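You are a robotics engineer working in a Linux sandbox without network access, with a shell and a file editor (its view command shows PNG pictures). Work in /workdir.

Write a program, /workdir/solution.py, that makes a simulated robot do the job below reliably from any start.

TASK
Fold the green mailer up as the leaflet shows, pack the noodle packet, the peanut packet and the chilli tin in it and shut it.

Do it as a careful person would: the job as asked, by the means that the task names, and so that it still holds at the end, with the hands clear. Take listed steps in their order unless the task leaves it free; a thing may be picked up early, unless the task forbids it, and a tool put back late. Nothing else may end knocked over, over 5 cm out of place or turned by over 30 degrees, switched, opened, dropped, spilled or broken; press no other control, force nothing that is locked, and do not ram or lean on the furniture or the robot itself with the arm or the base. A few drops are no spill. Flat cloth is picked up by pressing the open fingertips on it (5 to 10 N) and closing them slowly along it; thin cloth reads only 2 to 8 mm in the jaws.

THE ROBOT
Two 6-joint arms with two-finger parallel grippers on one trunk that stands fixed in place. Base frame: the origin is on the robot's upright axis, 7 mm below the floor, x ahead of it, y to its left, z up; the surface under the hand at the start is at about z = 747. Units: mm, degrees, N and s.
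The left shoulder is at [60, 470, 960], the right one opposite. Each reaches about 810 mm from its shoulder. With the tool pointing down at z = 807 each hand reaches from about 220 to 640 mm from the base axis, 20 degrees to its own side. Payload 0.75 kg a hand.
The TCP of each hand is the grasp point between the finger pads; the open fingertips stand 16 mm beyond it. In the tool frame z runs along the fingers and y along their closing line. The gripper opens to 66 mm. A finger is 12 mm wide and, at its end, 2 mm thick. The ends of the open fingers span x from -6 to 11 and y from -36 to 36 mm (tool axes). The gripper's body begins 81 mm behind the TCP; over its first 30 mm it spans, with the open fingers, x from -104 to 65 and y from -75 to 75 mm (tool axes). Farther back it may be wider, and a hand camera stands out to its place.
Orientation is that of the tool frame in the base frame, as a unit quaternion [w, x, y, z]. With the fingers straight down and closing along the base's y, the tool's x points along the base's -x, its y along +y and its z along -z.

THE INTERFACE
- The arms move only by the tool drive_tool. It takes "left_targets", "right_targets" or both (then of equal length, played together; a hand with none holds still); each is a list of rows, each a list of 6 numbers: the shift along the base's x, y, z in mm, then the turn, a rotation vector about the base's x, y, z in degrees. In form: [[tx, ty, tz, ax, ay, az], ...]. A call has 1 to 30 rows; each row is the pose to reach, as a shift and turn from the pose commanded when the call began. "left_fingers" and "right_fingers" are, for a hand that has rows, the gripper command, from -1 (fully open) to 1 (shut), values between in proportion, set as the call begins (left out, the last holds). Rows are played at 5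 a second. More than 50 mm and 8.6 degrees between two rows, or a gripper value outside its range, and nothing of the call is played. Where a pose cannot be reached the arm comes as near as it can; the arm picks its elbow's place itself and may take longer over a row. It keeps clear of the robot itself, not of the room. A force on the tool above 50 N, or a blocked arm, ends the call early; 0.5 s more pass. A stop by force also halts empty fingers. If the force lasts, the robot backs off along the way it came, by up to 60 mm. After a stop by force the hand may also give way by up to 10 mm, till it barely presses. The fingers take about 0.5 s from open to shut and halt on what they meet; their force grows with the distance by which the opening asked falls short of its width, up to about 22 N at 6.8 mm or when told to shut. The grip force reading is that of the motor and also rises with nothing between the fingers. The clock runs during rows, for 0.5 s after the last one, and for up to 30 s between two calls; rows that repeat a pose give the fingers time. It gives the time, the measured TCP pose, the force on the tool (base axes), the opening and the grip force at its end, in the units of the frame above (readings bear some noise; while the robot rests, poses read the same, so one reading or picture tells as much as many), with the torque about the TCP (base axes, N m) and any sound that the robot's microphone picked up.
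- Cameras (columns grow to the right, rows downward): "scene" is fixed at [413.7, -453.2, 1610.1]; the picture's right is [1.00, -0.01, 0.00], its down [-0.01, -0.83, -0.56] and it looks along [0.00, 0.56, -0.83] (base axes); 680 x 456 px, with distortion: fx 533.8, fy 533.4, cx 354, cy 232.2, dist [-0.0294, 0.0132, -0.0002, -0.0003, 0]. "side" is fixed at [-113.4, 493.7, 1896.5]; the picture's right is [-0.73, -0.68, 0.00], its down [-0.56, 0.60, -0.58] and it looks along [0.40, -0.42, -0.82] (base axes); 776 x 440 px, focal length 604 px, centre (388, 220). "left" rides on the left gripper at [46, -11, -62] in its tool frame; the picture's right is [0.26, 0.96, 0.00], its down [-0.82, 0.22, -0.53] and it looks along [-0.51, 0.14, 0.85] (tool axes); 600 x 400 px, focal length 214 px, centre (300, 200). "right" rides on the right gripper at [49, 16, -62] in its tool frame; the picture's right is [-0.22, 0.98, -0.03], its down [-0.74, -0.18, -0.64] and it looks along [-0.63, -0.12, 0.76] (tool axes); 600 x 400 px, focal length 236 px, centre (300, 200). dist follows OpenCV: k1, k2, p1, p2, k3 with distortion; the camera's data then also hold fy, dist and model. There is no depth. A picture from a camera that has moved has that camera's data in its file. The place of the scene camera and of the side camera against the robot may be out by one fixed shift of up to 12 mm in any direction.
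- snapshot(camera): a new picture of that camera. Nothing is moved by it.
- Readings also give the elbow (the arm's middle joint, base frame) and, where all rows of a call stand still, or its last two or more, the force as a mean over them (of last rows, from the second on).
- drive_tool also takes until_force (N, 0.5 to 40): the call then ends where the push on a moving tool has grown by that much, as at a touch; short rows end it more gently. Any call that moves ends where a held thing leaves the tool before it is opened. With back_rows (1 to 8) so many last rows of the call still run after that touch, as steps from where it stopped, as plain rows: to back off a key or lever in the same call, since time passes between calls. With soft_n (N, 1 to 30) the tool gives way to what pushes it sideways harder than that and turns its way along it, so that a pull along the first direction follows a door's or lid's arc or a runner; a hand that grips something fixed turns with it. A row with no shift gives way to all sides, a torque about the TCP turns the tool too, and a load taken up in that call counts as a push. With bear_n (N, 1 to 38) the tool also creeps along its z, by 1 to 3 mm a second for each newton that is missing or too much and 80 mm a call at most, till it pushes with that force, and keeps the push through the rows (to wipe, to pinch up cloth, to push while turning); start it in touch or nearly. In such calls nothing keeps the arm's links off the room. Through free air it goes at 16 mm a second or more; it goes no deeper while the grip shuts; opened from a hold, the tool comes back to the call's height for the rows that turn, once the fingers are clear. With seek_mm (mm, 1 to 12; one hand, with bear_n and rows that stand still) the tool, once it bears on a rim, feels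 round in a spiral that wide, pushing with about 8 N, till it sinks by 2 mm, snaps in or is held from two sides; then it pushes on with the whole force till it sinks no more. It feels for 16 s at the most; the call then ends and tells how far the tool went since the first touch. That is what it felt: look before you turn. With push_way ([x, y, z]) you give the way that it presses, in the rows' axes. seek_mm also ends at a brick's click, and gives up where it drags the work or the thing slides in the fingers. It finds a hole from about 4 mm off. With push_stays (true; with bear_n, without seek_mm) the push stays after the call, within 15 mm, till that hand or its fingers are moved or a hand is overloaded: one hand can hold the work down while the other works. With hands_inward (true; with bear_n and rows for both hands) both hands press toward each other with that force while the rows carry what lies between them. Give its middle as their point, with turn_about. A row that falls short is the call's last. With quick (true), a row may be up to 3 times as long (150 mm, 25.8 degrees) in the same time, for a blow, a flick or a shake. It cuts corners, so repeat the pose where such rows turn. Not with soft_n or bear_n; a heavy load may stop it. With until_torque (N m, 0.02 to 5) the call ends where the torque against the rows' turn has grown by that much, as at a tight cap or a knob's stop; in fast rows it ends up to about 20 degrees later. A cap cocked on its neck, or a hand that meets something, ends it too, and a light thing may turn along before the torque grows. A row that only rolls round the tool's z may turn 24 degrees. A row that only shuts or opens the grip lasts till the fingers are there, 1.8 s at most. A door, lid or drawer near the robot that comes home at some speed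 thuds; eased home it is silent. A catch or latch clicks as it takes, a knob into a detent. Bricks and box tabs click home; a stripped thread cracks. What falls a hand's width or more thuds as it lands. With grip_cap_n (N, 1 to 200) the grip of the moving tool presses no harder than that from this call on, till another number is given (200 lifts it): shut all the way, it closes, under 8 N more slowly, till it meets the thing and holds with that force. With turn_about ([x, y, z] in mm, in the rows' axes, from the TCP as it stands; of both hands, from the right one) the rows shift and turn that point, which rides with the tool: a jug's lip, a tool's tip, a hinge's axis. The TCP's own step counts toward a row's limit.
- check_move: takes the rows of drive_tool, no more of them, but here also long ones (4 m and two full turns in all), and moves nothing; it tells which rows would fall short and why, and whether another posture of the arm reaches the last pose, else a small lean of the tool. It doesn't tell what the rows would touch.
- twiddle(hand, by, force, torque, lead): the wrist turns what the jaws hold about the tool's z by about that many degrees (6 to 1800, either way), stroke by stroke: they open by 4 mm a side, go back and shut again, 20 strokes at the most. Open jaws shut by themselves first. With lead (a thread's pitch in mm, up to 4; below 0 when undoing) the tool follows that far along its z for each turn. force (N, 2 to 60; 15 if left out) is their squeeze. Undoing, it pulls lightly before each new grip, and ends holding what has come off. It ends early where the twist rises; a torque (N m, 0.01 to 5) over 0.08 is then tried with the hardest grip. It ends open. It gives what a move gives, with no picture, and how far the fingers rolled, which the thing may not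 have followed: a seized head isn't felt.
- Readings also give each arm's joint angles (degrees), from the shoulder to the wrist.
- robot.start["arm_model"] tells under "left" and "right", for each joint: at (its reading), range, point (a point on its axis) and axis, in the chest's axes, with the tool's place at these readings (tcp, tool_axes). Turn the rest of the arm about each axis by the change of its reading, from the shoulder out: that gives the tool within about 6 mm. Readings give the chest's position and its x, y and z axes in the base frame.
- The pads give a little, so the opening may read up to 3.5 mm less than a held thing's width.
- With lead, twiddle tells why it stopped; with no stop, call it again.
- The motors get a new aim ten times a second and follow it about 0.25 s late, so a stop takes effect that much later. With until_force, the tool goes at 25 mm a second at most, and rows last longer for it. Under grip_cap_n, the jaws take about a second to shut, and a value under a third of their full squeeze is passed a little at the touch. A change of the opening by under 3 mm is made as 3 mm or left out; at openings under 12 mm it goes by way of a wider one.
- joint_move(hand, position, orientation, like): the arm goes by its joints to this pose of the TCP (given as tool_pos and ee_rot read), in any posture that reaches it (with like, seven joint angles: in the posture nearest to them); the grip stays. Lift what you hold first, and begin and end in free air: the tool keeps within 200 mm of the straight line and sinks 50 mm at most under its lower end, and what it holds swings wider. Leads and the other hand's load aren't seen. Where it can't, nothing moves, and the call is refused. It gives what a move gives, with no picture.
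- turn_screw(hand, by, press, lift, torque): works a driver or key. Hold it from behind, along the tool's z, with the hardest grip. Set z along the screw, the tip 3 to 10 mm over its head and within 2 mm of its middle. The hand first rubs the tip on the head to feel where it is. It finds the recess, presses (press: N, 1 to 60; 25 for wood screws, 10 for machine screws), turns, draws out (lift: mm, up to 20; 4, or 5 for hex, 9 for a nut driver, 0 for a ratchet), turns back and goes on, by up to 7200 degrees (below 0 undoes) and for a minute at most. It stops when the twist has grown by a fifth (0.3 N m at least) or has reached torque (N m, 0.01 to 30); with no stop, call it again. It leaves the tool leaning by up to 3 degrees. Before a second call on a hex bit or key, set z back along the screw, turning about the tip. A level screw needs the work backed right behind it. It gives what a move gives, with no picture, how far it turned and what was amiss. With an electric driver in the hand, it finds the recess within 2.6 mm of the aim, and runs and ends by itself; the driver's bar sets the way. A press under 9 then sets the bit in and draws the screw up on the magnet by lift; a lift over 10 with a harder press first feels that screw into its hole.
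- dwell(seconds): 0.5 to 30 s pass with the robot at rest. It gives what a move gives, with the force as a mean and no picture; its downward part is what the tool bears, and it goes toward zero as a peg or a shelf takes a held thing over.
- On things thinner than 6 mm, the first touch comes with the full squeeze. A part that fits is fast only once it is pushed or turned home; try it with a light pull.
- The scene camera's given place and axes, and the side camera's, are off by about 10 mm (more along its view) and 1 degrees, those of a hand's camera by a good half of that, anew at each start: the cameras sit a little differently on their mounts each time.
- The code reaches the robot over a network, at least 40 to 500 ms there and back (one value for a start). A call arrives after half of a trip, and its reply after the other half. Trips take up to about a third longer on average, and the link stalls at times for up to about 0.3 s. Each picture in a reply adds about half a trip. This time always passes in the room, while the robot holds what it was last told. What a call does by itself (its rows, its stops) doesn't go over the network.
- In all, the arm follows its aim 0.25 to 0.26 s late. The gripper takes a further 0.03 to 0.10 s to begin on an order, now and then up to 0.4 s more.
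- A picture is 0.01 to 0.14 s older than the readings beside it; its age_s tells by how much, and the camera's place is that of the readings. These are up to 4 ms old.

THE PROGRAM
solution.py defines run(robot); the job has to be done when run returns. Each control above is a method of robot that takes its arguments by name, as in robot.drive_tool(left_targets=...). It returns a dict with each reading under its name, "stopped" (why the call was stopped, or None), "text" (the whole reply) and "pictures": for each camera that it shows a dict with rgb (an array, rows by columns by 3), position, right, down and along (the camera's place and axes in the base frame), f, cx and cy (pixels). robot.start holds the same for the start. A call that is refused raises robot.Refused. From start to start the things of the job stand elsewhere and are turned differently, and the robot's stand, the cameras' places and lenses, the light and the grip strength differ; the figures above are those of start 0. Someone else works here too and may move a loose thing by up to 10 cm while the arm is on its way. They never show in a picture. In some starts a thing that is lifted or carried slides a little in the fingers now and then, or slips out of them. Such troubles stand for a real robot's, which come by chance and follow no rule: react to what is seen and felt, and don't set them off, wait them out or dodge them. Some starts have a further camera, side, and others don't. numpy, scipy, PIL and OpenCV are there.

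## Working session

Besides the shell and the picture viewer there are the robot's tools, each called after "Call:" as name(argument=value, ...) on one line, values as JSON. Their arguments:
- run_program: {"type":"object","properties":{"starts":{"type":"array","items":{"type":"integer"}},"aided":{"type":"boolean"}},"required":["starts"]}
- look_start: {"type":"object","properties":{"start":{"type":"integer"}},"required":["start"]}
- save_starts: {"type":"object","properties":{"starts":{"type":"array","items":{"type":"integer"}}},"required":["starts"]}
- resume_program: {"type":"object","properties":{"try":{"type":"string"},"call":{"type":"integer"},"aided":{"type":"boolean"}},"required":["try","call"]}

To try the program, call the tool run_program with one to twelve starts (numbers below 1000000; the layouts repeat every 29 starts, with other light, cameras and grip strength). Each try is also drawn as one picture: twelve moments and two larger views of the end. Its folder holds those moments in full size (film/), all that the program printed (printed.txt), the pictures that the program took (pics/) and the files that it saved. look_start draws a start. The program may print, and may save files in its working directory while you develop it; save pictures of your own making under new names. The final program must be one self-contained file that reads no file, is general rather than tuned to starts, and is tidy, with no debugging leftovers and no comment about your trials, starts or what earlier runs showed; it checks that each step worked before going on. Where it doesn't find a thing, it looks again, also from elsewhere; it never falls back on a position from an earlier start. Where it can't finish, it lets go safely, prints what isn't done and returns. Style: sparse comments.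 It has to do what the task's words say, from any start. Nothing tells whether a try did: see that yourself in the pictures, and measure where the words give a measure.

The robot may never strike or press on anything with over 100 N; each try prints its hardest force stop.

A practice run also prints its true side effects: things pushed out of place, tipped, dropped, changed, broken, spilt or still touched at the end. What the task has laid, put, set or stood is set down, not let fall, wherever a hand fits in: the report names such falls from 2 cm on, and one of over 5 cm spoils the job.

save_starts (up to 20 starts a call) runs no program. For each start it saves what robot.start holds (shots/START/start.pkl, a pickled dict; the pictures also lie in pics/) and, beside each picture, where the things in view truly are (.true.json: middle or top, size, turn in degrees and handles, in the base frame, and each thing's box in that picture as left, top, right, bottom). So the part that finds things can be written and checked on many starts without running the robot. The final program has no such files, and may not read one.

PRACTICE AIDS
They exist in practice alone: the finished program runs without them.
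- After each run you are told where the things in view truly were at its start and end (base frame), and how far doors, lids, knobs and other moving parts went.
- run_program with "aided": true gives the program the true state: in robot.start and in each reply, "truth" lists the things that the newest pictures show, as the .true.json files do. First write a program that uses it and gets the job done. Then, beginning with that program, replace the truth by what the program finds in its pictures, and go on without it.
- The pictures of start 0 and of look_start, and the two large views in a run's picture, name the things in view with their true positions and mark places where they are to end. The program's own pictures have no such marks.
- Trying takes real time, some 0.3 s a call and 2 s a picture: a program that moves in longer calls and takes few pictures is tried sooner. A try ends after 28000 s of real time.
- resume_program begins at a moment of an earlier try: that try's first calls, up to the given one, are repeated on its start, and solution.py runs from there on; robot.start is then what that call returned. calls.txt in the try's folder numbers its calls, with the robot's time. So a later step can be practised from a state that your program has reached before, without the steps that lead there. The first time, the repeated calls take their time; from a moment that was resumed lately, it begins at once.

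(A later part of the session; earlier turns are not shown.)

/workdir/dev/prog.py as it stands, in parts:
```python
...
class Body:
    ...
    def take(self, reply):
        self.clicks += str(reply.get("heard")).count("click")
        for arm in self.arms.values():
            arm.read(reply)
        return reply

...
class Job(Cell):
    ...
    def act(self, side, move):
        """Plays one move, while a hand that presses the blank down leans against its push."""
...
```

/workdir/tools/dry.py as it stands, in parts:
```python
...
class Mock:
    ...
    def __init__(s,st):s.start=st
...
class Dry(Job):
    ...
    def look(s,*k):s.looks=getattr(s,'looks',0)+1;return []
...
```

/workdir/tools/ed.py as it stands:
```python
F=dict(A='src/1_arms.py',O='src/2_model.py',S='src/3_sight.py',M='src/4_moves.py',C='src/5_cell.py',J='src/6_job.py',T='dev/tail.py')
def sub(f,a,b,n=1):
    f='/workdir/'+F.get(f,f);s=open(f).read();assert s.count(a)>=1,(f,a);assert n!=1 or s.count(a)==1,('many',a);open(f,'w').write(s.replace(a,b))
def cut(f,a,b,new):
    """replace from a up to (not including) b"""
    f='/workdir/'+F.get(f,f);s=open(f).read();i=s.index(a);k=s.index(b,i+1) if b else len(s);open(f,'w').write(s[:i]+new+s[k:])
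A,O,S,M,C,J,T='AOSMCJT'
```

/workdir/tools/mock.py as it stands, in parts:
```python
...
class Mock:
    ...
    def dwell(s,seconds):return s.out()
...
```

```bash
cd /workdir && cat tools/dry.py; cat tools/mock.py | head -70
```

```text
"""kinematic dry run of the whole job on saved starts"""
import os;os.environ['OMP_NUM_THREADS']=os.environ['OPENBLAS_NUM_THREADS']='1'
import sys,pickle,time,traceback;sys.path[:0]=['/workdir/tools','/workdir/dev']
import prog
from prog import *
np.set_printoptions(precision=0,suppress=True,linewidth=200)
class Mock:
    class Refused(Exception):pass
    def __init__(s,st):s.start=st
def why(s,tasks,lim=9):
    o=[]
    for i,(h,mv) in enumerate(tasks):
        a=s.arms[h];q,room=a.ease(*s.mailer.to_base(key_poses(mv))[:2]);q=q[room.argmax()];m,r=a.balls(q,mv[0].width)
        if room.max()<lim:
            L=np.minimum(q-a.chain.low,a.chain.high-q).min(0);o.append(f"{i}:{'j%d'%L.argmin() if L.min()<=room.max()+6 else 'far'}{room.max():.0f}")
        for k,b in s.blocks.items():
            g=(b.distance(m)-r).min()
            if g<lim:o.append(f'{i}:{k[:4]}{g:.0f}')
    for k in('leaflet','board'):
        g=s.blocks[k].distance(s.mailer.cloud()).min()
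        if g<lim:o.append(f'card:{k[:4]}{g:.0f}')
    return ' '.join(o)
class Dry(Job):
    t=0;hops=0
    def swing(s,side,q,push=np.zeros(6)):
        a=s.arms[side];s.t+=1.2+np.abs(q-a.q).max()/100;s.hops+=1;a.q=q;a.rest()
    def play(s,paths,widths=None,cap=None):
        s.t+=len(s.rows(paths))*.2+.8;s.clicks+=2
        for h,p in paths.items():
            a=s.arms[h];a.note(a.commands(p)[-1]);a.q=a.q_aim
        for h,w in (widths or {}).items():s.arms[h].width=58 if cap and cap<5 else 42 if cap==5 else max(w,9*(h=='right' or s.mailer.from_base(s.arms[h].pose()).p[2]<60))
    def look(s,*k):s.looks=getattr(s,'looks',0)+1;return []
    def calibrate(s):
        s.first_sight(list(s.first.values()));s.park('left');s.park('right')
        s.seek(GOODS,GOODS);s.survey()
    def nudge(s,place):
        b=s.mailer.state[:4].copy();r=super().nudge(place);m=s.mailer.state
        s.k+=1 if r else .1;m[:4]+=s.rng.normal(size=4)*[1,1,0,.4]*(1.5+.08*apart(m[:4],b))*r;return r
    def carry(s,place,h):s.k+=10*len(h);super().carry(place,h)
    def detour(s,place):
        b=super().detour(place)
        if sys._getframe(1).f_code.co_name=='carry' and (apart(b,0)>10 or s.toil(place,b).sum()>5):s.out.append(f'<bulge{b} toil{s.toil(place,0*b)}{s.toil(place,b)}>'.replace('. ',',').replace(' ','').replace('.]',']'))
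        return b
    def make_room(s,*t,**k):
        b=s.mailer.state[:4].copy();s.k=0;super().make_room(*t,**k);m=s.mailer.state;w=why(s,t,5)
        s.out.append((f"{s.k:g}>{m[0]:.0f},{m[1]:.0f},{m[3]:.0f}" if (b!=m[:4]).any() or s.k else '-')+(f'({w})' if w else ''))
    def view(s,name):return None
    def spot(s,view,good,*a):
        t=s.tr[{'c':'tin','p':'peanut','n':'noodle'}[good.name[0]]];s.blocks[good.name]=Block(np.r_[t['centre'][:2],s.mailer['z']+BOARD+THICK/2-1.6],rot(Z,t['yaw']*(good is not TIN)),np.r_[t['size'][:2],THICK]/2)
    def best_grasp(s,good,b):
        g=super().best_grasp(good,b);a=s.arms['left'];q,room=a.ease(np.array([g.p,g.p+75*Z]),np.array([g.R]*2));gap=s.gauge('left')(q[0],2*b.half[1]+14)[1].min((0,1))[1:]
        s.out.append(f"[{good.name[0]} l{np.degrees(np.arcsin(BERTHS[good.name].R[2,0])-np.arcsin(g.R[2,0])):.0f} t{np.degrees(g.R[2,1]):.0f}"+(f" r{room.max():.0f}" if room.max()<6 else '')+(f" {(['arm','card']+list(s.blocks))[gap.argmin()][:4]}{gap.min():.0f}" if gap.min()<2 else '')+']');return g
def one(n):
    j=Dry(Mock(pickle.load(open(f'/workdir/shots/{n}/start.pkl','rb'))));j.tr=pickle.load(open('/workdir/shots/goods.pkl','rb'))[n][3];j.out=[];t0=time.time();prog.print=lambda *a:j.out.append('<'+str(a[0])[:70]+'>')
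    try:
        for name,f in j.steps()[:int(os.environ.get("UPTO",99))]:f();j.out.append('/')
    except Stuck as e:j.out.append(f'STUCK {name}: {e}')
    return f"{n} "+' '.join(j.out)+f" | {j.t:.0f}s {j.hops}h cpu{time.time()-t0:.0f}"
if __name__=='__main__':
    from multiprocessing import Pool
    N=[int(a) for a in sys.argv[1:]] or range(29)
    for r in Pool(2).imap(one,N):print(re.sub(r'\[. l-?\d t-?\d\] |(?<= )- ','',r)[:600],flush=True)
import sys;sys.path.insert(0,'/workdir/dev')
from kin import *
import pickle,runpy,copy,io,contextlib
x=np.load('/workdir/runs/004_start0/cal.npy');CAL={'left':x[4:10],'right':x[16:22]};TABLE=747.4+x[2]
class Mock:
    class Refused(Exception):pass
    def __init__(s,st):
        s.start=st;s.r=dict(st);s.ch={h:Chain(st,h) for h in('left','right')};s.q={h:s.ch[h].at.copy() for h in s.ch};s._n=0
        import motion;motion.STIFFNESS*=1e3;s.arms={h:motion.Arm(st,h) for h in s.ch};s.qr={h:s.q[h].copy() for h in s.ch}
        for h in s.ch:s.q[h]=s.q[h]-s.arms[h].sag(s.q[h])
    def to(s,h,p,R,near=None):
        q,m=s.ch[h].ik(p,R,s.q[h] if near is None else near)
        if m<0:print('LIMIT',s._n,h,q.round(),file=sys.stderr)
        if near is None and np.abs(q-s.q[h]).max()>25:print('FAST',s._n,h,s.q[h].round(),q.round(),file=sys.stderr)
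        s.q[h]=q;a=s.arms[h];c=q+a.sag(q);q0=s.qr[h];q1=np.clip(s.qr[h],c-a.friction,c+a.friction)
        for k in(np.linspace(0,1,10)[1:] if near is not None else[1]):s.qr[h]=q0+(q1-q0)*k;s.look(h)
    def look(s,h):
        import geo
        P={g:s.arms[g].tip_at(s.qr[g]+CAL[g]) for g in s.ch};w={g:s.r[g+'_width'] for g in s.ch}
        V=np.vstack([p[0] for k,p in geo.parts(w[h],h).items() if k[0]!='f'])@P[h][1].T+P[h][0];C=geo.cloud(P[h],w[h],h)
        for k,d in(('table',V[:,2].min()-TABLE),('platform',np.maximum(C[:,0]-183,C[:,2]-839).min()),('hands',geo.apart(P['left'],w['left'],P['right'],w['right'])-10)):
            if d<s.worst.get((s._n,h,k),0):s.worst[s._n,h,k]=round(d)
    worst={}
    def out(s):
        s._n+=1
        for h in s.ch:
            p,R=s.ch[h].fk(s.qr[h]);s.r[h+'_tool_pos']=p.tolist();s.r[h+'_ee_rot']=to_quat(R);s.r[h+'_joint angles']=np.insert(s.qr[h],2,0).tolist()
        return dict(s.r)
    def joint_move(s,hand,position,orientation,like=None):
        s.to(hand,np.array(position),from_quat(orientation),np.array(like)[JOINTS]);return s.out()
    def drive_tool(s,**k):
        rows={}
        for h in s.ch:
            if h+'_targets' in k:
                p,R=s.ch[h].fk(s.q[h]);assert len(k[h+'_targets'])<=30
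                rows[h]=[(h,p+r[:3],expm(r[3:])@R) for r in k[h+'_targets']]
                if h+'_fingers' in k:s.r[h+'_width']=33*(1-k[h+'_fingers'])
        for both in zip(*rows.values()):
            for r in both:s.to(*r)
        return s.out()
    def snapshot(s,camera):return s.out()
    def dwell(s,seconds):return s.out()
if __name__=='__main__':
    import os;os.chdir('/tmp')
    st,_=pickle.load(open('/workdir/runs/004_start0/log.pkl','rb'))
    m=Mock(st)
    with contextlib.redirect_stdout(io.StringIO()): runpy.run_path('/workdir/solution.py')['run'](m)
    print('ok',m._n,*(f'#{n}{h[0]}.{k}:{d}' for (n,h,k),d in m.worst.items()))
```

```bash
cd /workdir && python3 - <<'EOF'
import sys;sys.path[:0]=['/workdir/tools']
from ed import *
sub('tools/dry.py',"    def look(s,*k)","    def act(s,h,m):return super().act(h,m._replace(most=99))\n    def take(s,r):pass\n    def look(s,*k)")
sub('tools/dry.py',"    def __init__(s,st):s.start=st","    def __init__(s,st):s.start=st\n    def dwell(s,seconds):pass")
EOF
timeout 560 python3 tools/dry.py 8 23 2>&1 | tail -5
```

```text
8 / 2.1>395,-268,12(1:j1-7) 1>392,-258,9(1:j14) -(1:j14) 0.1>392,-258,9 / <bulge[1,-13,0,-1]toil[1,1][1,0]> 10>462,-253,16(1:j1-0 card:boar5) / 2>424,-257,19 10>407,-260,14 -(0:j1-1 0:nood-3) 10>391,-259,6(0:j13) <bulge[3,-28,0,3]toil[0,20][0,0]> 10>440,-235,44 <bulge[60,-123,0,-16]toil[0,7279][1,0]> 10>570,-36,6 / 10>534,5,4 / 10>541,-2,-25 / <bulge[10,-3,0,1]toil[1,0][1,0]> 10>534,42,-2 / <bulge[68,-94,0,-9]toil[0,7279][1,0]> 10>415,-125,5 / 10>399,-133,1 / | 878s 143h cpu113
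23 / 1.1>333,-203,2 0.1>333,-203,2 10>339,-204,-1 / 10>412,-196,10 / 10>358,-239,16 10>396,-203,5 10>402,-219,19 10>403,-207,16 / 10>374,-176,15 20>354,-106,1 / 10>367,-101,-5 / 10>388,-77,-36 / 10>371,-70,-7 / / | 807s 130h cpu99
```

Call:
run_program(starts=[139,95,108,144,148,149,150,153,158,161,167,168], aided=true)

```text
start 139: the program ran to its end; ended at 515 s after 316 calls; force stops 0; side effects: none; picture: runs/170_start139/film.png
truly, at the start (base frame, mm): green mailer middle [381.0, -203.0, 736.0], turned -108.0 degrees; noodle packet middle [372.0, 103.0, 752.0], turned 166.0 degrees; green mailer inside top [385.0, -205.0, 737.0], turned -108.0 degrees; peanut packet middle [482.0, 85.0, 751.0], turned 81.0 degrees; chilli tin middle [584.0, 59.0, 750.0], turned -57.0 degrees; green mailer front wall middle [298.0, -177.0, 736.0], turned to 0.0 degrees (shut 90.0, open 0.0); green mailer right outer wall middle [343.0, -322.0, 736.0], turned to -0.0 degrees (shut 90.0, open 0.0); green mailer right front ear middle [264.0, -286.0, 736.0], turned to -0.0 degrees (shut 90.0, open 0.0); green mailer back wall middle [465.0, -230.0, 736.0], turned to -0.0 degrees (shut 90.0, open 0.0); green mailer right wall top middle [332.0, -356.0, 736.0], turned to 0.0 degrees (shut 90.0, open 0.0); green mailer right back ear middle [429.0, -339.0, 736.0], turned to 0.0 degrees (shut 90.0, open 0.0); green mailer left outer wall middle [419.0, -84.0, 736.0], turned to -0.0 degrees (shut 90.0, open 0.0); green mailer left front ear middle [333.0, -67.0, 736.0], turned to -0.0 degrees (shut 90.0, open 0.0); green mailer right inner wall middle [322.0, -388.0, 736.0], turned to 0.0 degrees (shut 90.0, open 0.0); small goods board middle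 [474.0, 94.0, 738.0], turned -107.0 degrees; green mailer left back ear middle [499.0, -120.0, 736.0], turned to 0.0 degrees (shut 90.0, open 0.0)
truly, at the end (base frame, mm): green mailer middle [458.0, -204.0, 736.0], turned -69.0 degrees; noodle packet middle [372.0, 103.0, 752.0], turned 166.0 degrees; green mailer inside top [462.0, -203.0, 737.0], turned -69.0 degrees; peanut packet middle [482.0, 85.0, 751.0], turned 81.0 degrees; chilli tin middle [584.0, 59.0, 750.0], turned -57.0 degrees; green mailer right front ear middle [418.0, -342.0, 736.0], turned to 0.1 degrees (shut 90.0, open 0.0); green mailer right lid wing middle [568.0, -273.0, 852.0], turned to 16.4 degrees (shut 90.0, open 0.0); green mailer right inner wall middle [528.0, -385.0, 736.0], turned to -0.0 degrees (shut 90.0, open 0.0); green mailer right wall top middle [515.0, -353.0, 736.0], turned to -0.0 degrees (shut 90.0, open 0.0); green mailer right outer wall middle [503.0, -321.0, 736.0], turned to 0.0 degrees (shut 90.0, open 0.0); green mailer front wall middle [376.0, -235.0, 736.0], turned to 0.0 degrees (shut 90.0, open 0.0); green mailer right back ear middle [559.0, -288.0, 765.0], turned to -0.7 degrees (shut 90.0, open 0.0); green mailer tuck flap middle [555.0, -167.0, 931.0], turned to 0.0 degrees (shut 90.0, open 0.0); green mailer lid middle [537.0, -174.0, 850.0], turned to 0.4 degrees (shut 90.0, open 0.0); green mailer back wall middle [518.0, -181.0, 766.0], turned to 76.1 degrees (shut 90.0, open 0.0); green mailer left front ear middle [336.0, -128.0, 736.0], turned to 1.1 degrees (shut 90.0, open 0.0)
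truly, parts that move: green mailer front wall turns from 90 (shut) to 0 (open) degrees: 0 at the start, 0 to 2.9 on the way, 0 at the end; green mailer right outer wall turns from 90 (shut) to 0 (open) degrees: -0 at the start, -0 to 0.1 on the way, 0 at the end; green mailer right front ear turns from 90 (shut) to 0 (open) degrees: -0 at the start, -0 to 0.1 on the way, 0.1 at the end; green mailer back wall turns from 90 (shut) to 0 (open) degrees: -0 at the start, -0.1 to 79.1 on the way, 76.1 at the end; green mailer right wall top turns from 90 (shut) to 0 (open) degrees: 0 at the start, 0 to 0 on the way, -0 at the end; green mailer right back ear turns from 90 (shut) to 0 (open) degrees: 0 at the start, -6.2 to 0 on the way, -0.7 at the end; green mailer left outer wall turns from 90 (shut) to 0 (open) degrees: -0 at the start, -0.1 to 1.6 on the way, -0 at the end; green mailer left front ear turns from 90 (shut) to 0 (open) degrees: -0 at the start, -0 to 1.4 on the way, 1.1 at the end
folding the front: the fingers lost their hold
folding the front: the fingers lost their hold
folding the front: the fingers lost their hold
folding the front: the right hand was held off its way
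folding the front: the fingers lost their hold
folding the front: the fingers lost their hold
folding the front: the right hand was held off its way
folding the front: the fingers lost their hold
folding the front: the fingers lost their hold
STUCK step 2: the front does not stay folded
marks 0:0 1:49 2:188 sim 515 real 716

start 95: the program ran to its end; ended at 1322 s after 796 calls; force stops 0; side effects: none; picture: runs/170_start95/film.png
truly, at the start (base frame, mm): green mailer middle [435.0, -279.0, 747.0], turned -98.0 degrees; noodle packet middle [402.0, 5.0, 764.0], turned -175.0 degrees; green mailer inside top [439.0, -279.0, 749.0], turned -98.0 degrees; peanut packet middle [404.0, 108.0, 763.0], turned -27.0 degrees; chilli tin middle [361.0, 186.0, 763.0], turned -172.0 degrees; small goods board middle [375.0, 113.0, 750.0], turned 5.0 degrees; green mailer right outer wall middle [417.0, -402.0, 747.0], turned to -0.0 degrees (shut 90.0, open 0.0); green mailer front wall middle [348.0, -266.0, 747.0], turned to 0.0 degrees (shut 90.0, open 0.0); green mailer right front ear middle [333.0, -380.0, 747.0], turned to -0.0 degrees (shut 90.0, open 0.0); green mailer back wall middle [522.0, -291.0, 747.0], turned to -0.0 degrees (shut 90.0, open 0.0); green mailer right wall top middle [412.0, -437.0, 747.0], turned to 0.0 degrees (shut 90.0, open 0.0); green mailer right back ear middle [504.0, -405.0, 747.0], turned to 0.0 degrees (shut 90.0, open 0.0); green mailer right inner wall middle [407.0, -471.0, 747.0], turned to 0.0 degrees (shut 90.0, open 0.0); green mailer left outer wall middle [453.0, -155.0, 747.0], turned to -0.0 degrees (shut 90.0, open 0.0); green mailer left front ear middle [366.0, -152.0, 747.0], turned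 to -0.0 degrees (shut 90.0, open 0.0); green mailer left inner wall middle [463.0, -86.0, 747.0], turned to 0.0 degrees (shut 90.0, open 0.0)
truly, at the end (base frame, mm): green mailer middle [409.0, -140.0, 747.0], turned -91.0 degrees; noodle packet middle [413.0, -149.0, 777.0], turned 88.0 degrees; peanut packet middle [416.0, -116.0, 758.0], turned -1.0 degrees; green mailer right wall top middle [406.0, -231.0, 811.0], turned to 82.2 degrees (shut 90.0, open 0.0); green mailer right outer wall middle [406.0, -234.0, 779.0], turned to 89.6 degrees (shut 90.0, open 0.0); green mailer right inner wall middle [407.0, -227.0, 780.0], turned to 97.1 degrees (shut 90.0, open 0.0); green mailer right lid wing middle [408.0, -220.0, 785.0], turned to 94.8 degrees (shut 90.0, open 0.0); green mailer lid middle [409.0, -140.0, 808.0], turned to 91.5 degrees (shut 90.0, open 0.0); green mailer front wall middle [352.0, -139.0, 779.0], turned to 89.4 degrees (shut 90.0, open 0.0); green mailer tuck flap middle [355.0, -139.0, 778.0], turned to 88.1 degrees (shut 90.0, open 0.0); green mailer back wall middle [465.0, -142.0, 779.0], turned to 90.9 degrees (shut 90.0, open 0.0); small goods board middle [374.0, 116.0, 750.0], turned 5.0 degrees; napkin middle [620.0, 264.0, 762.0], its own corners [[650.0, 308.0, 764.0], [715.0, 186.0, 755.0], [568.0, 205.0, 746.0], [523.0, 347.0, 746.0]], 25% lying open; green mailer left wall top middle [411.0, -50.0, 810.0], turned to 89.6 degrees (shut 90.0, open 0.0); green mailer left lid wing middle [412.0, -60.0, 785.0], turned to 94.9 degrees (shut 90.0, open 0.0); green mailer left inner wall middle [411.0, -54.0, 779.0], turned to 89.8 degrees (shut 90.0, open 0.0)
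truly, parts that move: green mailer right outer wall turns from 90 (shut) to 0 (open) degrees: -0 at the start, -0 to 90.4 on the way, 89.6 at the end; green mailer front wall turns from 90 (shut) to 0 (open) degrees: 0 at the start, 0 to 157.4 on the way, 89.4 at the end; green mailer right front ear turns from 90 (shut) to 0 (open) degrees: -0 at the start, -61.4 to 172 on the way, 89.5 at the end; green mailer back wall turns from 90 (shut) to 0 (open) degrees: -0 at the start, -0.2 to 91.2 on the way, 90.9 at the end; green mailer right wall top turns from 90 (shut) to 0 (open) degrees: 0 at the start, 0 to 99.4 on the way, 82.2 at the end; green mailer right back ear turns from 90 (shut) to 0 (open) degrees: 0 at the start, -20.4 to 172 on the way, 89.6 at the end; green mailer right inner wall turns from 90 (shut) to 0 (open) degrees: 0 at the start, 0 to 107.8 on the way, 97.1 at the end; green mailer left outer wall turns from 90 (shut) to 0 (open) degrees: -0 at the start, -0.1 to 90.5 on the way, 89.6 at the end
folding the front: the right hand was held off its way
marks 0:0 1:45 2:192 3:323 4:479 5:550 6:614 7:689 8:754 9:792 sim 1322 real 2036

start 108: the program ran to its end; ended at 1114 s after 648 calls; force stops 0; side effects: none; picture: runs/170_start108/film.png
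truly, at the start (base frame, mm): green mailer middle [397.0, -257.0, 732.0], turned -81.0 degrees; noodle packet middle [386.0, 111.0, 748.0], turned 131.0 degrees; green mailer inside top [401.0, -256.0, 733.0], turned -81.0 degrees; peanut packet middle [475.0, 126.0, 746.0], turned -68.0 degrees; chilli tin middle [561.0, 100.0, 747.0], turned 75.0 degrees; green mailer left front ear middle [294.0, -156.0, 732.0], turned to -0.0 degrees (shut 90.0, open 0.0); green mailer left outer wall middle [378.0, -133.0, 732.0], turned to -0.0 degrees (shut 90.0, open 0.0); green mailer left wall top middle [373.0, -99.0, 732.0], turned to 0.0 degrees (shut 90.0, open 0.0); green mailer front wall middle [310.0, -270.0, 732.0], turned to 0.0 degrees (shut 90.0, open 0.0); green mailer left inner wall middle [368.0, -65.0, 732.0], turned to 0.0 degrees (shut 90.0, open 0.0); green mailer left back ear middle [465.0, -130.0, 732.0], turned to 0.0 degrees (shut 90.0, open 0.0); green mailer back wall middle [484.0, -243.0, 732.0], turned to -0.0 degrees (shut 90.0, open 0.0); small goods board middle [478.0, 117.0, 734.0], turned -92.0 degrees; green mailer right front ear middle [328.0, -383.0, 732.0], turned to -0.0 degrees (shut 90.0, open 0.0); green mailer right outer wall middle [416.0, -380.0, 732.0], turned to -0.0 degrees (shut 90.0, open 0.0); green mailer left lid wing middle [554.0, -126.0, 732.0], turned to 0.0 degrees (shut 90.0, open 0.0)
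truly, at the end (base frame, mm): green mailer middle [378.0, -65.0, 732.0], turned -96.0 degrees; noodle packet middle [383.0, -74.0, 761.0], turned 82.0 degrees; green mailer inside top [382.0, -66.0, 733.0], turned -96.0 degrees; peanut packet middle [387.0, -39.0, 741.0], turned -6.0 degrees; chilli tin middle [378.0, -107.0, 742.0], turned 69.0 degrees; green mailer right wall top middle [369.0, -155.0, 795.0], turned to 88.0 degrees (shut 90.0, open 0.0); green mailer right outer wall middle [368.0, -158.0, 764.0], turned to 89.6 degrees (shut 90.0, open 0.0); green mailer right back ear middle [399.0, -158.0, 761.0], turned to 89.5 degrees (shut 90.0, open 0.0); green mailer right inner wall middle [369.0, -151.0, 764.0], turned to 91.3 degrees (shut 90.0, open 0.0); green mailer right front ear middle [337.0, -152.0, 762.0], turned to 89.5 degrees (shut 90.0, open 0.0); green mailer right lid wing middle [371.0, -145.0, 769.0], turned to 94.9 degrees (shut 90.0, open 0.0); napkin middle [647.0, 285.0, 746.0], its own corners [[681.0, 326.0, 749.0], [736.0, 199.0, 739.0], [590.0, 230.0, 731.0], [557.0, 375.0, 731.0]], 25% lying open; green mailer lid middle [378.0, -65.0, 792.0], turned to 91.3 degrees (shut 90.0, open 0.0); small goods board middle [478.0, 117.0, 734.0], turned -92.0 degrees; green mailer back wall middle [434.0, -71.0, 763.0], turned to 91.1 degrees (shut 90.0, open 0.0); green mailer tuck flap middle [324.0, -60.0, 762.0], turned to 88.3 degrees (shut 90.0, open 0.0)
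truly, parts that move: green mailer left front ear turns from 90 (shut) to 0 (open) degrees: -0 at the start, -29.9 to 172 on the way, 89.5 at the end; green mailer left outer wall turns from 90 (shut) to 0 (open) degrees: -0 at the start, -0.1 to 91.3 on the way, 89.6 at the end; green mailer left wall top turns from 90 (shut) to 0 (open) degrees: 0 at the start, 0 to 96 on the way, 93.8 at the end; green mailer front wall turns from 90 (shut) to 0 (open) degrees: 0 at the start, 0 to 144.4 on the way, 89.3 at the end; green mailer left inner wall turns from 90 (shut) to 0 (open) degrees: 0 at the start, 0 to 116.6 on the way, 85.5 at the end; green mailer left back ear turns from 90 (shut) to 0 (open) degrees: 0 at the start, -9.7 to 172 on the way, 89.5 at the end; green mailer back wall turns from 90 (shut) to 0 (open) degrees: -0 at the start, -0.1 to 91.2 on the way, 91.1 at the end; green mailer right front ear turns from 90 (shut) to 0 (open) degrees: -0 at the start, -12.6 to 172 on the way, 89.5 at the end
no side camera
folding the front: the right hand was held off its way
marks 0:0 1:46 2:164 3:217 4:355 5:413 6:466 7:540 8:613 9:642 sim 1114 real 1726

start 144: the program ran to its end; ended at 1005 s after 551 calls; force stops 0; side effects: none; picture: runs/170_start144/film.png
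truly, at the start (base frame, mm): green mailer middle [452.0, -203.0, 747.0], turned -127.0 degrees; noodle packet middle [480.0, 137.0, 762.0], turned -133.0 degrees; green mailer inside top [455.0, -205.0, 748.0], turned -127.0 degrees; peanut packet middle [571.0, 129.0, 761.0], turned -131.0 degrees; chilli tin middle [640.0, 174.0, 762.0], turned 149.0 degrees; green mailer right outer wall middle [377.0, -303.0, 747.0], turned to -0.0 degrees (shut 90.0, open 0.0); green mailer back wall middle [522.0, -255.0, 747.0], turned to -0.0 degrees (shut 90.0, open 0.0); green mailer right back ear middle [452.0, -347.0, 747.0], turned to 0.0 degrees (shut 90.0, open 0.0); green mailer right wall top middle [356.0, -331.0, 747.0], turned to 0.0 degrees (shut 90.0, open 0.0); green mailer front wall middle [381.0, -150.0, 747.0], turned to 0.0 degrees (shut 90.0, open 0.0); green mailer right front ear middle [313.0, -243.0, 747.0], turned to -0.0 degrees (shut 90.0, open 0.0); green mailer right inner wall middle [335.0, -358.0, 747.0], turned to 0.0 degrees (shut 90.0, open 0.0); green mailer lid middle [591.0, -307.0, 747.0], turned to -0.0 degrees (shut 90.0, open 0.0); green mailer right lid wing middle [529.0, -392.0, 747.0], turned to 0.0 degrees (shut 90.0, open 0.0); green mailer left outer wall middle [526.0, -103.0, 747.0], turned to -0.0 degrees (shut 90.0, open 0.0); green mailer left back ear middle [590.0, -162.0, 747.0], turned to 0.0 degrees (shut 90.0, open 0.0)
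truly, at the end (base frame, mm): green mailer middle [393.0, -101.0, 747.0], turned -99.0 degrees; noodle packet middle [396.0, -108.0, 775.0], turned -99.0 degrees; green mailer inside top [396.0, -102.0, 748.0], turned -99.0 degrees; peanut packet middle [405.0, -75.0, 757.0], turned -178.0 degrees; chilli tin middle [393.0, -140.0, 757.0], turned 143.0 degrees; green mailer right wall top middle [379.0, -190.0, 810.0], turned to 89.6 degrees (shut 90.0, open 0.0); green mailer right outer wall middle [378.0, -193.0, 779.0], turned to 89.6 degrees (shut 90.0, open 0.0); green mailer right front ear middle [347.0, -185.0, 777.0], turned to 89.5 degrees (shut 90.0, open 0.0); green mailer right inner wall middle [379.0, -186.0, 779.0], turned to 89.8 degrees (shut 90.0, open 0.0); green mailer right back ear middle [409.0, -195.0, 777.0], turned to 89.5 degrees (shut 90.0, open 0.0); green mailer right lid wing middle [381.0, -180.0, 784.0], turned to 94.9 degrees (shut 90.0, open 0.0); green mailer lid middle [393.0, -101.0, 808.0], turned to 91.3 degrees (shut 90.0, open 0.0); green mailer back wall middle [448.0, -110.0, 779.0], turned to 91.1 degrees (shut 90.0, open 0.0); green mailer front wall middle [336.0, -92.0, 778.0], turned to 89.3 degrees (shut 90.0, open 0.0); green mailer tuck flap middle [339.0, -93.0, 777.0], turned to 88.2 degrees (shut 90.0, open 0.0); napkin middle [698.0, 334.0, 761.0], its own corners [[734.0, 372.0, 764.0], [780.0, 242.0, 754.0], [637.0, 283.0, 746.0], [615.0, 430.0, 746.0]], 25% lying open
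truly, parts that move: green mailer right outer wall turns from 90 (shut) to 0 (open) degrees: -0 at the start, -0.2 to 90.5 on the way, 89.6 at the end; green mailer back wall turns from 90 (shut) to 0 (open) degrees: -0 at the start, -0.3 to 91.2 on the way, 91.1 at the end; green mailer right back ear turns from 90 (shut) to 0 (open) degrees: 0 at the start, -18.2 to 172 on the way, 89.5 at the end; green mailer right wall top turns from 90 (shut) to 0 (open) degrees: 0 at the start, -0.3 to 99.2 on the way, 89.6 at the end; green mailer front wall turns from 90 (shut) to 0 (open) degrees: 0 at the start, 0 to 150.1 on the way, 89.3 at the end; green mailer right front ear turns from 90 (shut) to 0 (open) degrees: -0 at the start, -30.8 to 172 on the way, 89.5 at the end; green mailer right inner wall turns from 90 (shut) to 0 (open) degrees: 0 at the start, -0.3 to 107.6 on the way, 89.8 at the end; green mailer lid turns from 90 (shut) to 0 (open) degrees: -0 at the start, -5.7 to 91.4 on the way, 91.3 at the end
no side camera
marks 0:0 1:48 2:126 3:164 4:278 5:325 6:383 7:455 8:514 9:546 sim 1005 real 1522

start 148: the program ran to its end; ended at 1027 s after 551 calls; force stops 0; side effects: none; picture: runs/170_start148/film.png
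truly, at the start (base frame, mm): green mailer middle [305.0, -159.0, 749.0], turned -121.0 degrees; noodle packet middle [272.0, 205.0, 765.0], turned -88.0 degrees; green mailer inside top [309.0, -161.0, 750.0], turned -121.0 degrees; peanut packet middle [359.0, 205.0, 764.0], turned 47.0 degrees; chilli tin middle [469.0, 165.0, 764.0], turned 54.0 degrees; small goods board middle [361.0, 191.0, 752.0], turned -99.0 degrees; green mailer left outer wall middle [370.0, -52.0, 749.0], turned to -0.0 degrees (shut 90.0, open 0.0); green mailer left inner wall middle [406.0, 7.0, 749.0], turned to 0.0 degrees (shut 90.0, open 0.0); green mailer left wall top middle [388.0, -22.0, 749.0], turned to 0.0 degrees (shut 90.0, open 0.0); green mailer left front ear middle [291.0, -16.0, 749.0], turned to -0.0 degrees (shut 90.0, open 0.0); green mailer front wall middle [230.0, -114.0, 749.0], turned to 0.0 degrees (shut 90.0, open 0.0); green mailer left back ear middle [439.0, -105.0, 749.0], turned to 0.0 degrees (shut 90.0, open 0.0); green mailer back wall middle [381.0, -205.0, 749.0], turned to -0.0 degrees (shut 90.0, open 0.0); napkin middle [477.0, 406.0, 763.0], its own corners [[508.0, 450.0, 766.0], [571.0, 327.0, 756.0], [424.0, 348.0, 748.0], [382.0, 491.0, 748.0]], 25% lying open; green mailer left lid wing middle [509.0, -159.0, 749.0], turned to 0.0 degrees (shut 90.0, open 0.0); green mailer right outer wall middle [241.0, -266.0, 749.0], turned to -0.0 degrees (shut 90.0, open 0.0)
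truly, at the end (base frame, mm): green mailer middle [359.0, -72.0, 749.0], turned -105.0 degrees; noodle packet middle [363.0, -79.0, 775.0], turned -104.0 degrees; peanut packet middle [373.0, -50.0, 758.0], turned -16.0 degrees; napkin middle [477.0, 406.0, 763.0], its own corners [[508.0, 450.0, 766.0], [571.0, 327.0, 756.0], [424.0, 348.0, 748.0], [382.0, 491.0, 748.0]], 25% lying open; green mailer right wall top middle [336.0, -160.0, 812.0], turned to 89.7 degrees (shut 90.0, open 0.0); small goods board middle [361.0, 191.0, 752.0], turned -99.0 degrees; green mailer right outer wall middle [335.0, -163.0, 781.0], turned to 89.6 degrees (shut 90.0, open 0.0); green mailer right lid wing middle [340.0, -150.0, 787.0], turned to 95.3 degrees (shut 90.0, open 0.0); green mailer lid middle [360.0, -73.0, 810.0], turned to 91.3 degrees (shut 90.0, open 0.0); green mailer back wall middle [413.0, -87.0, 781.0], turned to 91.1 degrees (shut 90.0, open 0.0); green mailer tuck flap middle [307.0, -59.0, 779.0], turned to 88.3 degrees (shut 90.0, open 0.0); green mailer front wall middle [304.0, -58.0, 780.0], turned to 89.3 degrees (shut 90.0, open 0.0)
truly, parts that move: green mailer left outer wall turns from 90 (shut) to 0 (open) degrees: -0 at the start, -0.1 to 90.5 on the way, 89.6 at the end; green mailer left inner wall turns from 90 (shut) to 0 (open) degrees: 0 at the start, 0 to 112.9 on the way, 95.2 at the end; green mailer left wall top turns from 90 (shut) to 0 (open) degrees: 0 at the start, 0 to 98.9 on the way, 84.5 at the end; green mailer left front ear turns from 90 (shut) to 0 (open) degrees: -0 at the start, -43.5 to 172 on the way, 89.5 at the end; green mailer front wall turns from 90 (shut) to 0 (open) degrees: 0 at the start, 0 to 153.3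 on the way, 89.3 at the end; green mailer left back ear turns from 90 (shut) to 0 (open) degrees: 0 at the start, -18.1 to 172 on the way, 89.5 at the end; green mailer back wall turns from 90 (shut) to 0 (open) degrees: -0 at the start, -0.1 to 91.2 on the way, 91.1 at the end; green mailer left lid wing turns from 90 (shut) to 0 (open) degrees: 0 at the start, 0 to 172 on the way, 95.4 at the end
marks 0:0 1:48 2:138 3:168 4:271 5:321 6:380 7:456 8:515 9:547 sim 1027 real 1558

start 149: the program ran to its end; ended at 1366 s after 642 calls; force stops 0; side effects: none; picture: runs/170_start149/film.png
truly, at the start (base frame, mm): green mailer middle [248.0, -260.0, 744.0], turned -66.0 degrees; noodle packet middle [352.0, 52.0, 760.0], turned 90.0 degrees; green mailer inside top [252.0, -259.0, 746.0], turned -66.0 degrees; peanut packet middle [431.0, 76.0, 760.0], turned -28.0 degrees; chilli tin middle [519.0, 34.0, 760.0], turned 165.0 degrees; green mailer right inner wall middle [327.0, -438.0, 744.0], turned to 0.0 degrees (shut 90.0, open 0.0); green mailer right back ear middle [374.0, -330.0, 744.0], turned to 0.0 degrees (shut 90.0, open 0.0); green mailer right wall top middle [313.0, -406.0, 744.0], turned to 0.0 degrees (shut 90.0, open 0.0); green mailer right outer wall middle [299.0, -375.0, 744.0], turned to -0.0 degrees (shut 90.0, open 0.0); small goods board middle [437.0, 61.0, 747.0], turned -97.0 degrees; green mailer right lid wing middle [450.0, -285.0, 744.0], turned to 0.0 degrees (shut 90.0, open 0.0); green mailer left lid wing middle [365.0, -93.0, 744.0], turned to 0.0 degrees (shut 90.0, open 0.0); green mailer right front ear middle [216.0, -401.0, 744.0], turned to -0.0 degrees (shut 90.0, open 0.0); green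 mailer left back ear middle [280.0, -120.0, 744.0], turned to 0.0 degrees (shut 90.0, open 0.0); green mailer back wall middle [328.0, -225.0, 744.0], turned to -0.0 degrees (shut 90.0, open 0.0); mailer leaflet middle [679.0, -338.0, 876.0], turned -102.0 degrees
truly, at the end (base frame, mm): green mailer middle [394.0, -118.0, 744.0], turned -91.0 degrees; noodle packet middle [400.0, -123.0, 773.0], turned 89.0 degrees; green mailer inside top [398.0, -118.0, 746.0], turned -91.0 degrees; peanut packet middle [400.0, -91.0, 755.0], turned -1.0 degrees; chilli tin middle [397.0, -156.0, 755.0], turned -170.0 degrees; green mailer right wall top middle [393.0, -209.0, 808.0], turned to 85.7 degrees (shut 90.0, open 0.0); green mailer right outer wall middle [393.0, -212.0, 776.0], turned to 89.6 degrees (shut 90.0, open 0.0); green mailer right front ear middle [361.0, -208.0, 775.0], turned to 89.5 degrees (shut 90.0, open 0.0); green mailer right inner wall middle [393.0, -205.0, 777.0], turned to 94.2 degrees (shut 90.0, open 0.0); green mailer right lid wing middle [394.0, -198.0, 782.0], turned to 95.3 degrees (shut 90.0, open 0.0); napkin middle [519.0, 251.0, 759.0], its own corners [[554.0, 290.0, 762.0], [602.0, 160.0, 752.0], [458.0, 199.0, 744.0], [434.0, 346.0, 744.0]], 25% lying open; mailer leaflet middle [679.0, -338.0, 876.0], turned -102.0 degrees; green mailer lid middle [395.0, -118.0, 805.0], turned to 91.4 degrees (shut 90.0, open 0.0); green mailer front wall middle [337.0, -117.0, 776.0], turned to 89.3 degrees (shut 90.0, open 0.0); green mailer tuck flap middle [340.0, -117.0, 775.0], turned to 88.2 degrees (shut 90.0, open 0.0); green mailer back wall middle [450.0, -119.0, 776.0], turned to 91.1 degrees (shut 90.0, open 0.0)
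truly, parts that move: green mailer right inner wall turns from 90 (shut) to 0 (open) degrees: 0 at the start, 0 to 120.8 on the way, 94.2 at the end; green mailer right back ear turns from 90 (shut) to 0 (open) degrees: 0 at the start, -14.6 to 172 on the way, 89.5 at the end; green mailer right wall top turns from 90 (shut) to 0 (open) degrees: 0 at the start, 0 to 99.5 on the way, 85.7 at the end; green mailer right outer wall turns from 90 (shut) to 0 (open) degrees: -0 at the start, -0.6 to 90.4 on the way, 89.6 at the end; green mailer right lid wing turns from 90 (shut) to 0 (open) degrees: 0 at the start, -8.4 to 172 on the way, 95.3 at the end; green mailer left lid wing turns from 90 (shut) to 0 (open) degrees: 0 at the start, 0 to 172 on the way, 95.3 at the end; green mailer right front ear turns from 90 (shut) to 0 (open) degrees: -0 at the start, -22.7 to 172 on the way, 89.5 at the end; green mailer left back ear turns from 90 (shut) to 0 (open) degrees: 0 at the start, -14.8 to 172 on the way, 89.6 at the end
no side camera
folding the front: the fingers lost their hold
marks 0:0 1:56 2:156 3:217 4:373 5:417 6:480 7:547 8:609 9:637 sim 1366 real 2015

start 150: the program ran to its end; ended at 1270 s after 772 calls; force stops 3, the hardest at 52 N; side effects: none; picture: runs/170_start150/film.png
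truly, at the start (base frame, mm): green mailer middle [383.0, -274.0, 749.0], turned -59.0 degrees; noodle packet middle [352.0, 73.0, 764.0], turned -56.0 degrees; green mailer inside top [386.0, -272.0, 750.0], turned -59.0 degrees; peanut packet middle [461.0, 92.0, 763.0], turned -143.0 degrees; chilli tin middle [570.0, 63.0, 764.0], turned -34.0 degrees; green mailer left outer wall middle [319.0, -166.0, 749.0], turned to -0.0 degrees (shut 90.0, open 0.0); green mailer left back ear middle [399.0, -131.0, 749.0], turned to 0.0 degrees (shut 90.0, open 0.0); green mailer left wall top middle [302.0, -136.0, 749.0], turned to 0.0 degrees (shut 90.0, open 0.0); green mailer back wall middle [459.0, -229.0, 749.0], turned to -0.0 degrees (shut 90.0, open 0.0); green mailer left front ear middle [250.0, -219.0, 749.0], turned to -0.0 degrees (shut 90.0, open 0.0); green mailer front wall middle [307.0, -318.0, 749.0], turned to 0.0 degrees (shut 90.0, open 0.0); green mailer left inner wall middle [284.0, -106.0, 749.0], turned to 0.0 degrees (shut 90.0, open 0.0); green mailer left lid wing middle [480.0, -94.0, 749.0], turned to 0.0 degrees (shut 90.0, open 0.0); green mailer lid middle [533.0, -185.0, 749.0], turned to -0.0 degrees (shut 90.0, open 0.0); green mailer right outer wall middle [447.0, -381.0, 749.0], turned to -0.0 degrees (shut 90.0, open 0.0); green mailer right back ear middle [516.0, -329.0, 749.0], turned to 0.0 degrees (shut 90.0, open 0.0)
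truly, at the end (base frame, mm): green mailer middle [373.0, -114.0, 749.0], turned -96.0 degrees; noodle packet middle [378.0, -120.0, 776.0], turned -98.0 degrees; green mailer inside top [377.0, -114.0, 750.0], turned -96.0 degrees; peanut packet middle [380.0, -89.0, 758.0], turned 174.0 degrees; chilli tin middle [378.0, -154.0, 759.0], turned -31.0 degrees; green mailer right wall top middle [364.0, -204.0, 812.0], turned to 89.2 degrees (shut 90.0, open 0.0); green mailer right outer wall middle [364.0, -207.0, 780.0], turned to 89.6 degrees (shut 90.0, open 0.0); green mailer right back ear middle [395.0, -207.0, 778.0], turned to 89.5 degrees (shut 90.0, open 0.0); green mailer right inner wall middle [364.0, -200.0, 781.0], turned to 90.2 degrees (shut 90.0, open 0.0); green mailer right front ear middle [333.0, -200.0, 779.0], turned to 89.5 degrees (shut 90.0, open 0.0); green mailer right lid wing middle [366.0, -194.0, 786.0], turned to 94.9 degrees (shut 90.0, open 0.0); green mailer lid middle [374.0, -114.0, 809.0], turned to 91.4 degrees (shut 90.0, open 0.0); napkin middle [610.0, 279.0, 763.0], its own corners [[647.0, 317.0, 766.0], [691.0, 186.0, 756.0], [549.0, 229.0, 748.0], [528.0, 376.0, 748.0]], 25% lying open; green mailer back wall middle [429.0, -120.0, 780.0], turned to 91.0 degrees (shut 90.0, open 0.0); green mailer tuck flap middle [320.0, -108.0, 779.0], turned to 88.2 degrees (shut 90.0, open 0.0); green mailer front wall middle [317.0, -108.0, 780.0], turned to 89.4 degrees (shut 90.0, open 0.0)
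truly, parts that move: green mailer left outer wall turns from 90 (shut) to 0 (open) degrees: -0 at the start, -0.2 to 92.5 on the way, 89.6 at the end; green mailer left back ear turns from 90 (shut) to 0 (open) degrees: 0 at the start, -27.8 to 172 on the way, 89.5 at the end; green mailer left wall top turns from 90 (shut) to 0 (open) degrees: 0 at the start, 0 to 92.5 on the way, 87.4 at the end; green mailer back wall turns from 90 (shut) to 0 (open) degrees: -0 at the start, -0.1 to 91 on the way, 91 at the end; green mailer left front ear turns from 90 (shut) to 0 (open) degrees: -0 at the start, -62.2 to 172 on the way, 89.5 at the end; green mailer front wall turns from 90 (shut) to 0 (open) degrees: 0 at the start, 0 to 157.6 on the way, 89.4 at the end; green mailer left inner wall turns from 90 (shut) to 0 (open) degrees: 0 at the start, -5.2 to 110.6 on the way, 92 at the end; green mailer left lid wing turns from 90 (shut) to 0 (open) degrees: 0 at the start, 0 to 172 on the way, 95 at the end
no side camera
folding the front: stopped in row 3 (left hand): the force on the tool passed its limit at 50 N (the readings are from after the stop); the commanded 
folding the front: the fingers lost their hold
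locking the left side: stopped in row 8 (left hand): the force on the tool passed its limit at 52 N (the readings are from after the stop); the comman
locking the left side: the left hand was held off its way
locking the left side: the tabs did not click
marks 0:0 1:46 2:126 3:214 4:335 5:540 6:604 7:678 8:736 9:766 sim 1270 real 2027

start 153: the program ran to its end; ended at 1673 s after 754 calls; force stops 0; side effects: goods board was pushed out of place; picture: runs/170_start153/film.png
truly, at the start (base frame, mm): green mailer middle [435.0, -279.0, 747.0], turned -98.0 degrees; noodle packet middle [402.0, 5.0, 764.0], turned -175.0 degrees; green mailer inside top [439.0, -279.0, 749.0], turned -98.0 degrees; peanut packet middle [404.0, 108.0, 763.0], turned -27.0 degrees; chilli tin middle [361.0, 186.0, 763.0], turned -172.0 degrees; small goods board middle [375.0, 113.0, 750.0], turned 5.0 degrees; green mailer front wall middle [348.0, -266.0, 747.0], turned to 0.0 degrees (shut 90.0, open 0.0); green mailer left front ear middle [366.0, -152.0, 747.0], turned to -0.0 degrees (shut 90.0, open 0.0); green mailer left inner wall middle [463.0, -86.0, 747.0], turned to 0.0 degrees (shut 90.0, open 0.0); green mailer left outer wall middle [453.0, -155.0, 747.0], turned to -0.0 degrees (shut 90.0, open 0.0); green mailer left wall top middle [458.0, -120.0, 747.0], turned to 0.0 degrees (shut 90.0, open 0.0); green mailer right front ear middle [333.0, -380.0, 747.0], turned to -0.0 degrees (shut 90.0, open 0.0); green mailer back wall middle [522.0, -291.0, 747.0], turned to -0.0 degrees (shut 90.0, open 0.0); green mailer left back ear middle [537.0, -177.0, 747.0], turned to 0.0 degrees (shut 90.0, open 0.0); green mailer right outer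 wall middle [417.0, -402.0, 747.0], turned to -0.0 degrees (shut 90.0, open 0.0); green mailer right wall top middle [412.0, -437.0, 747.0], turned to 0.0 degrees (shut 90.0, open 0.0)
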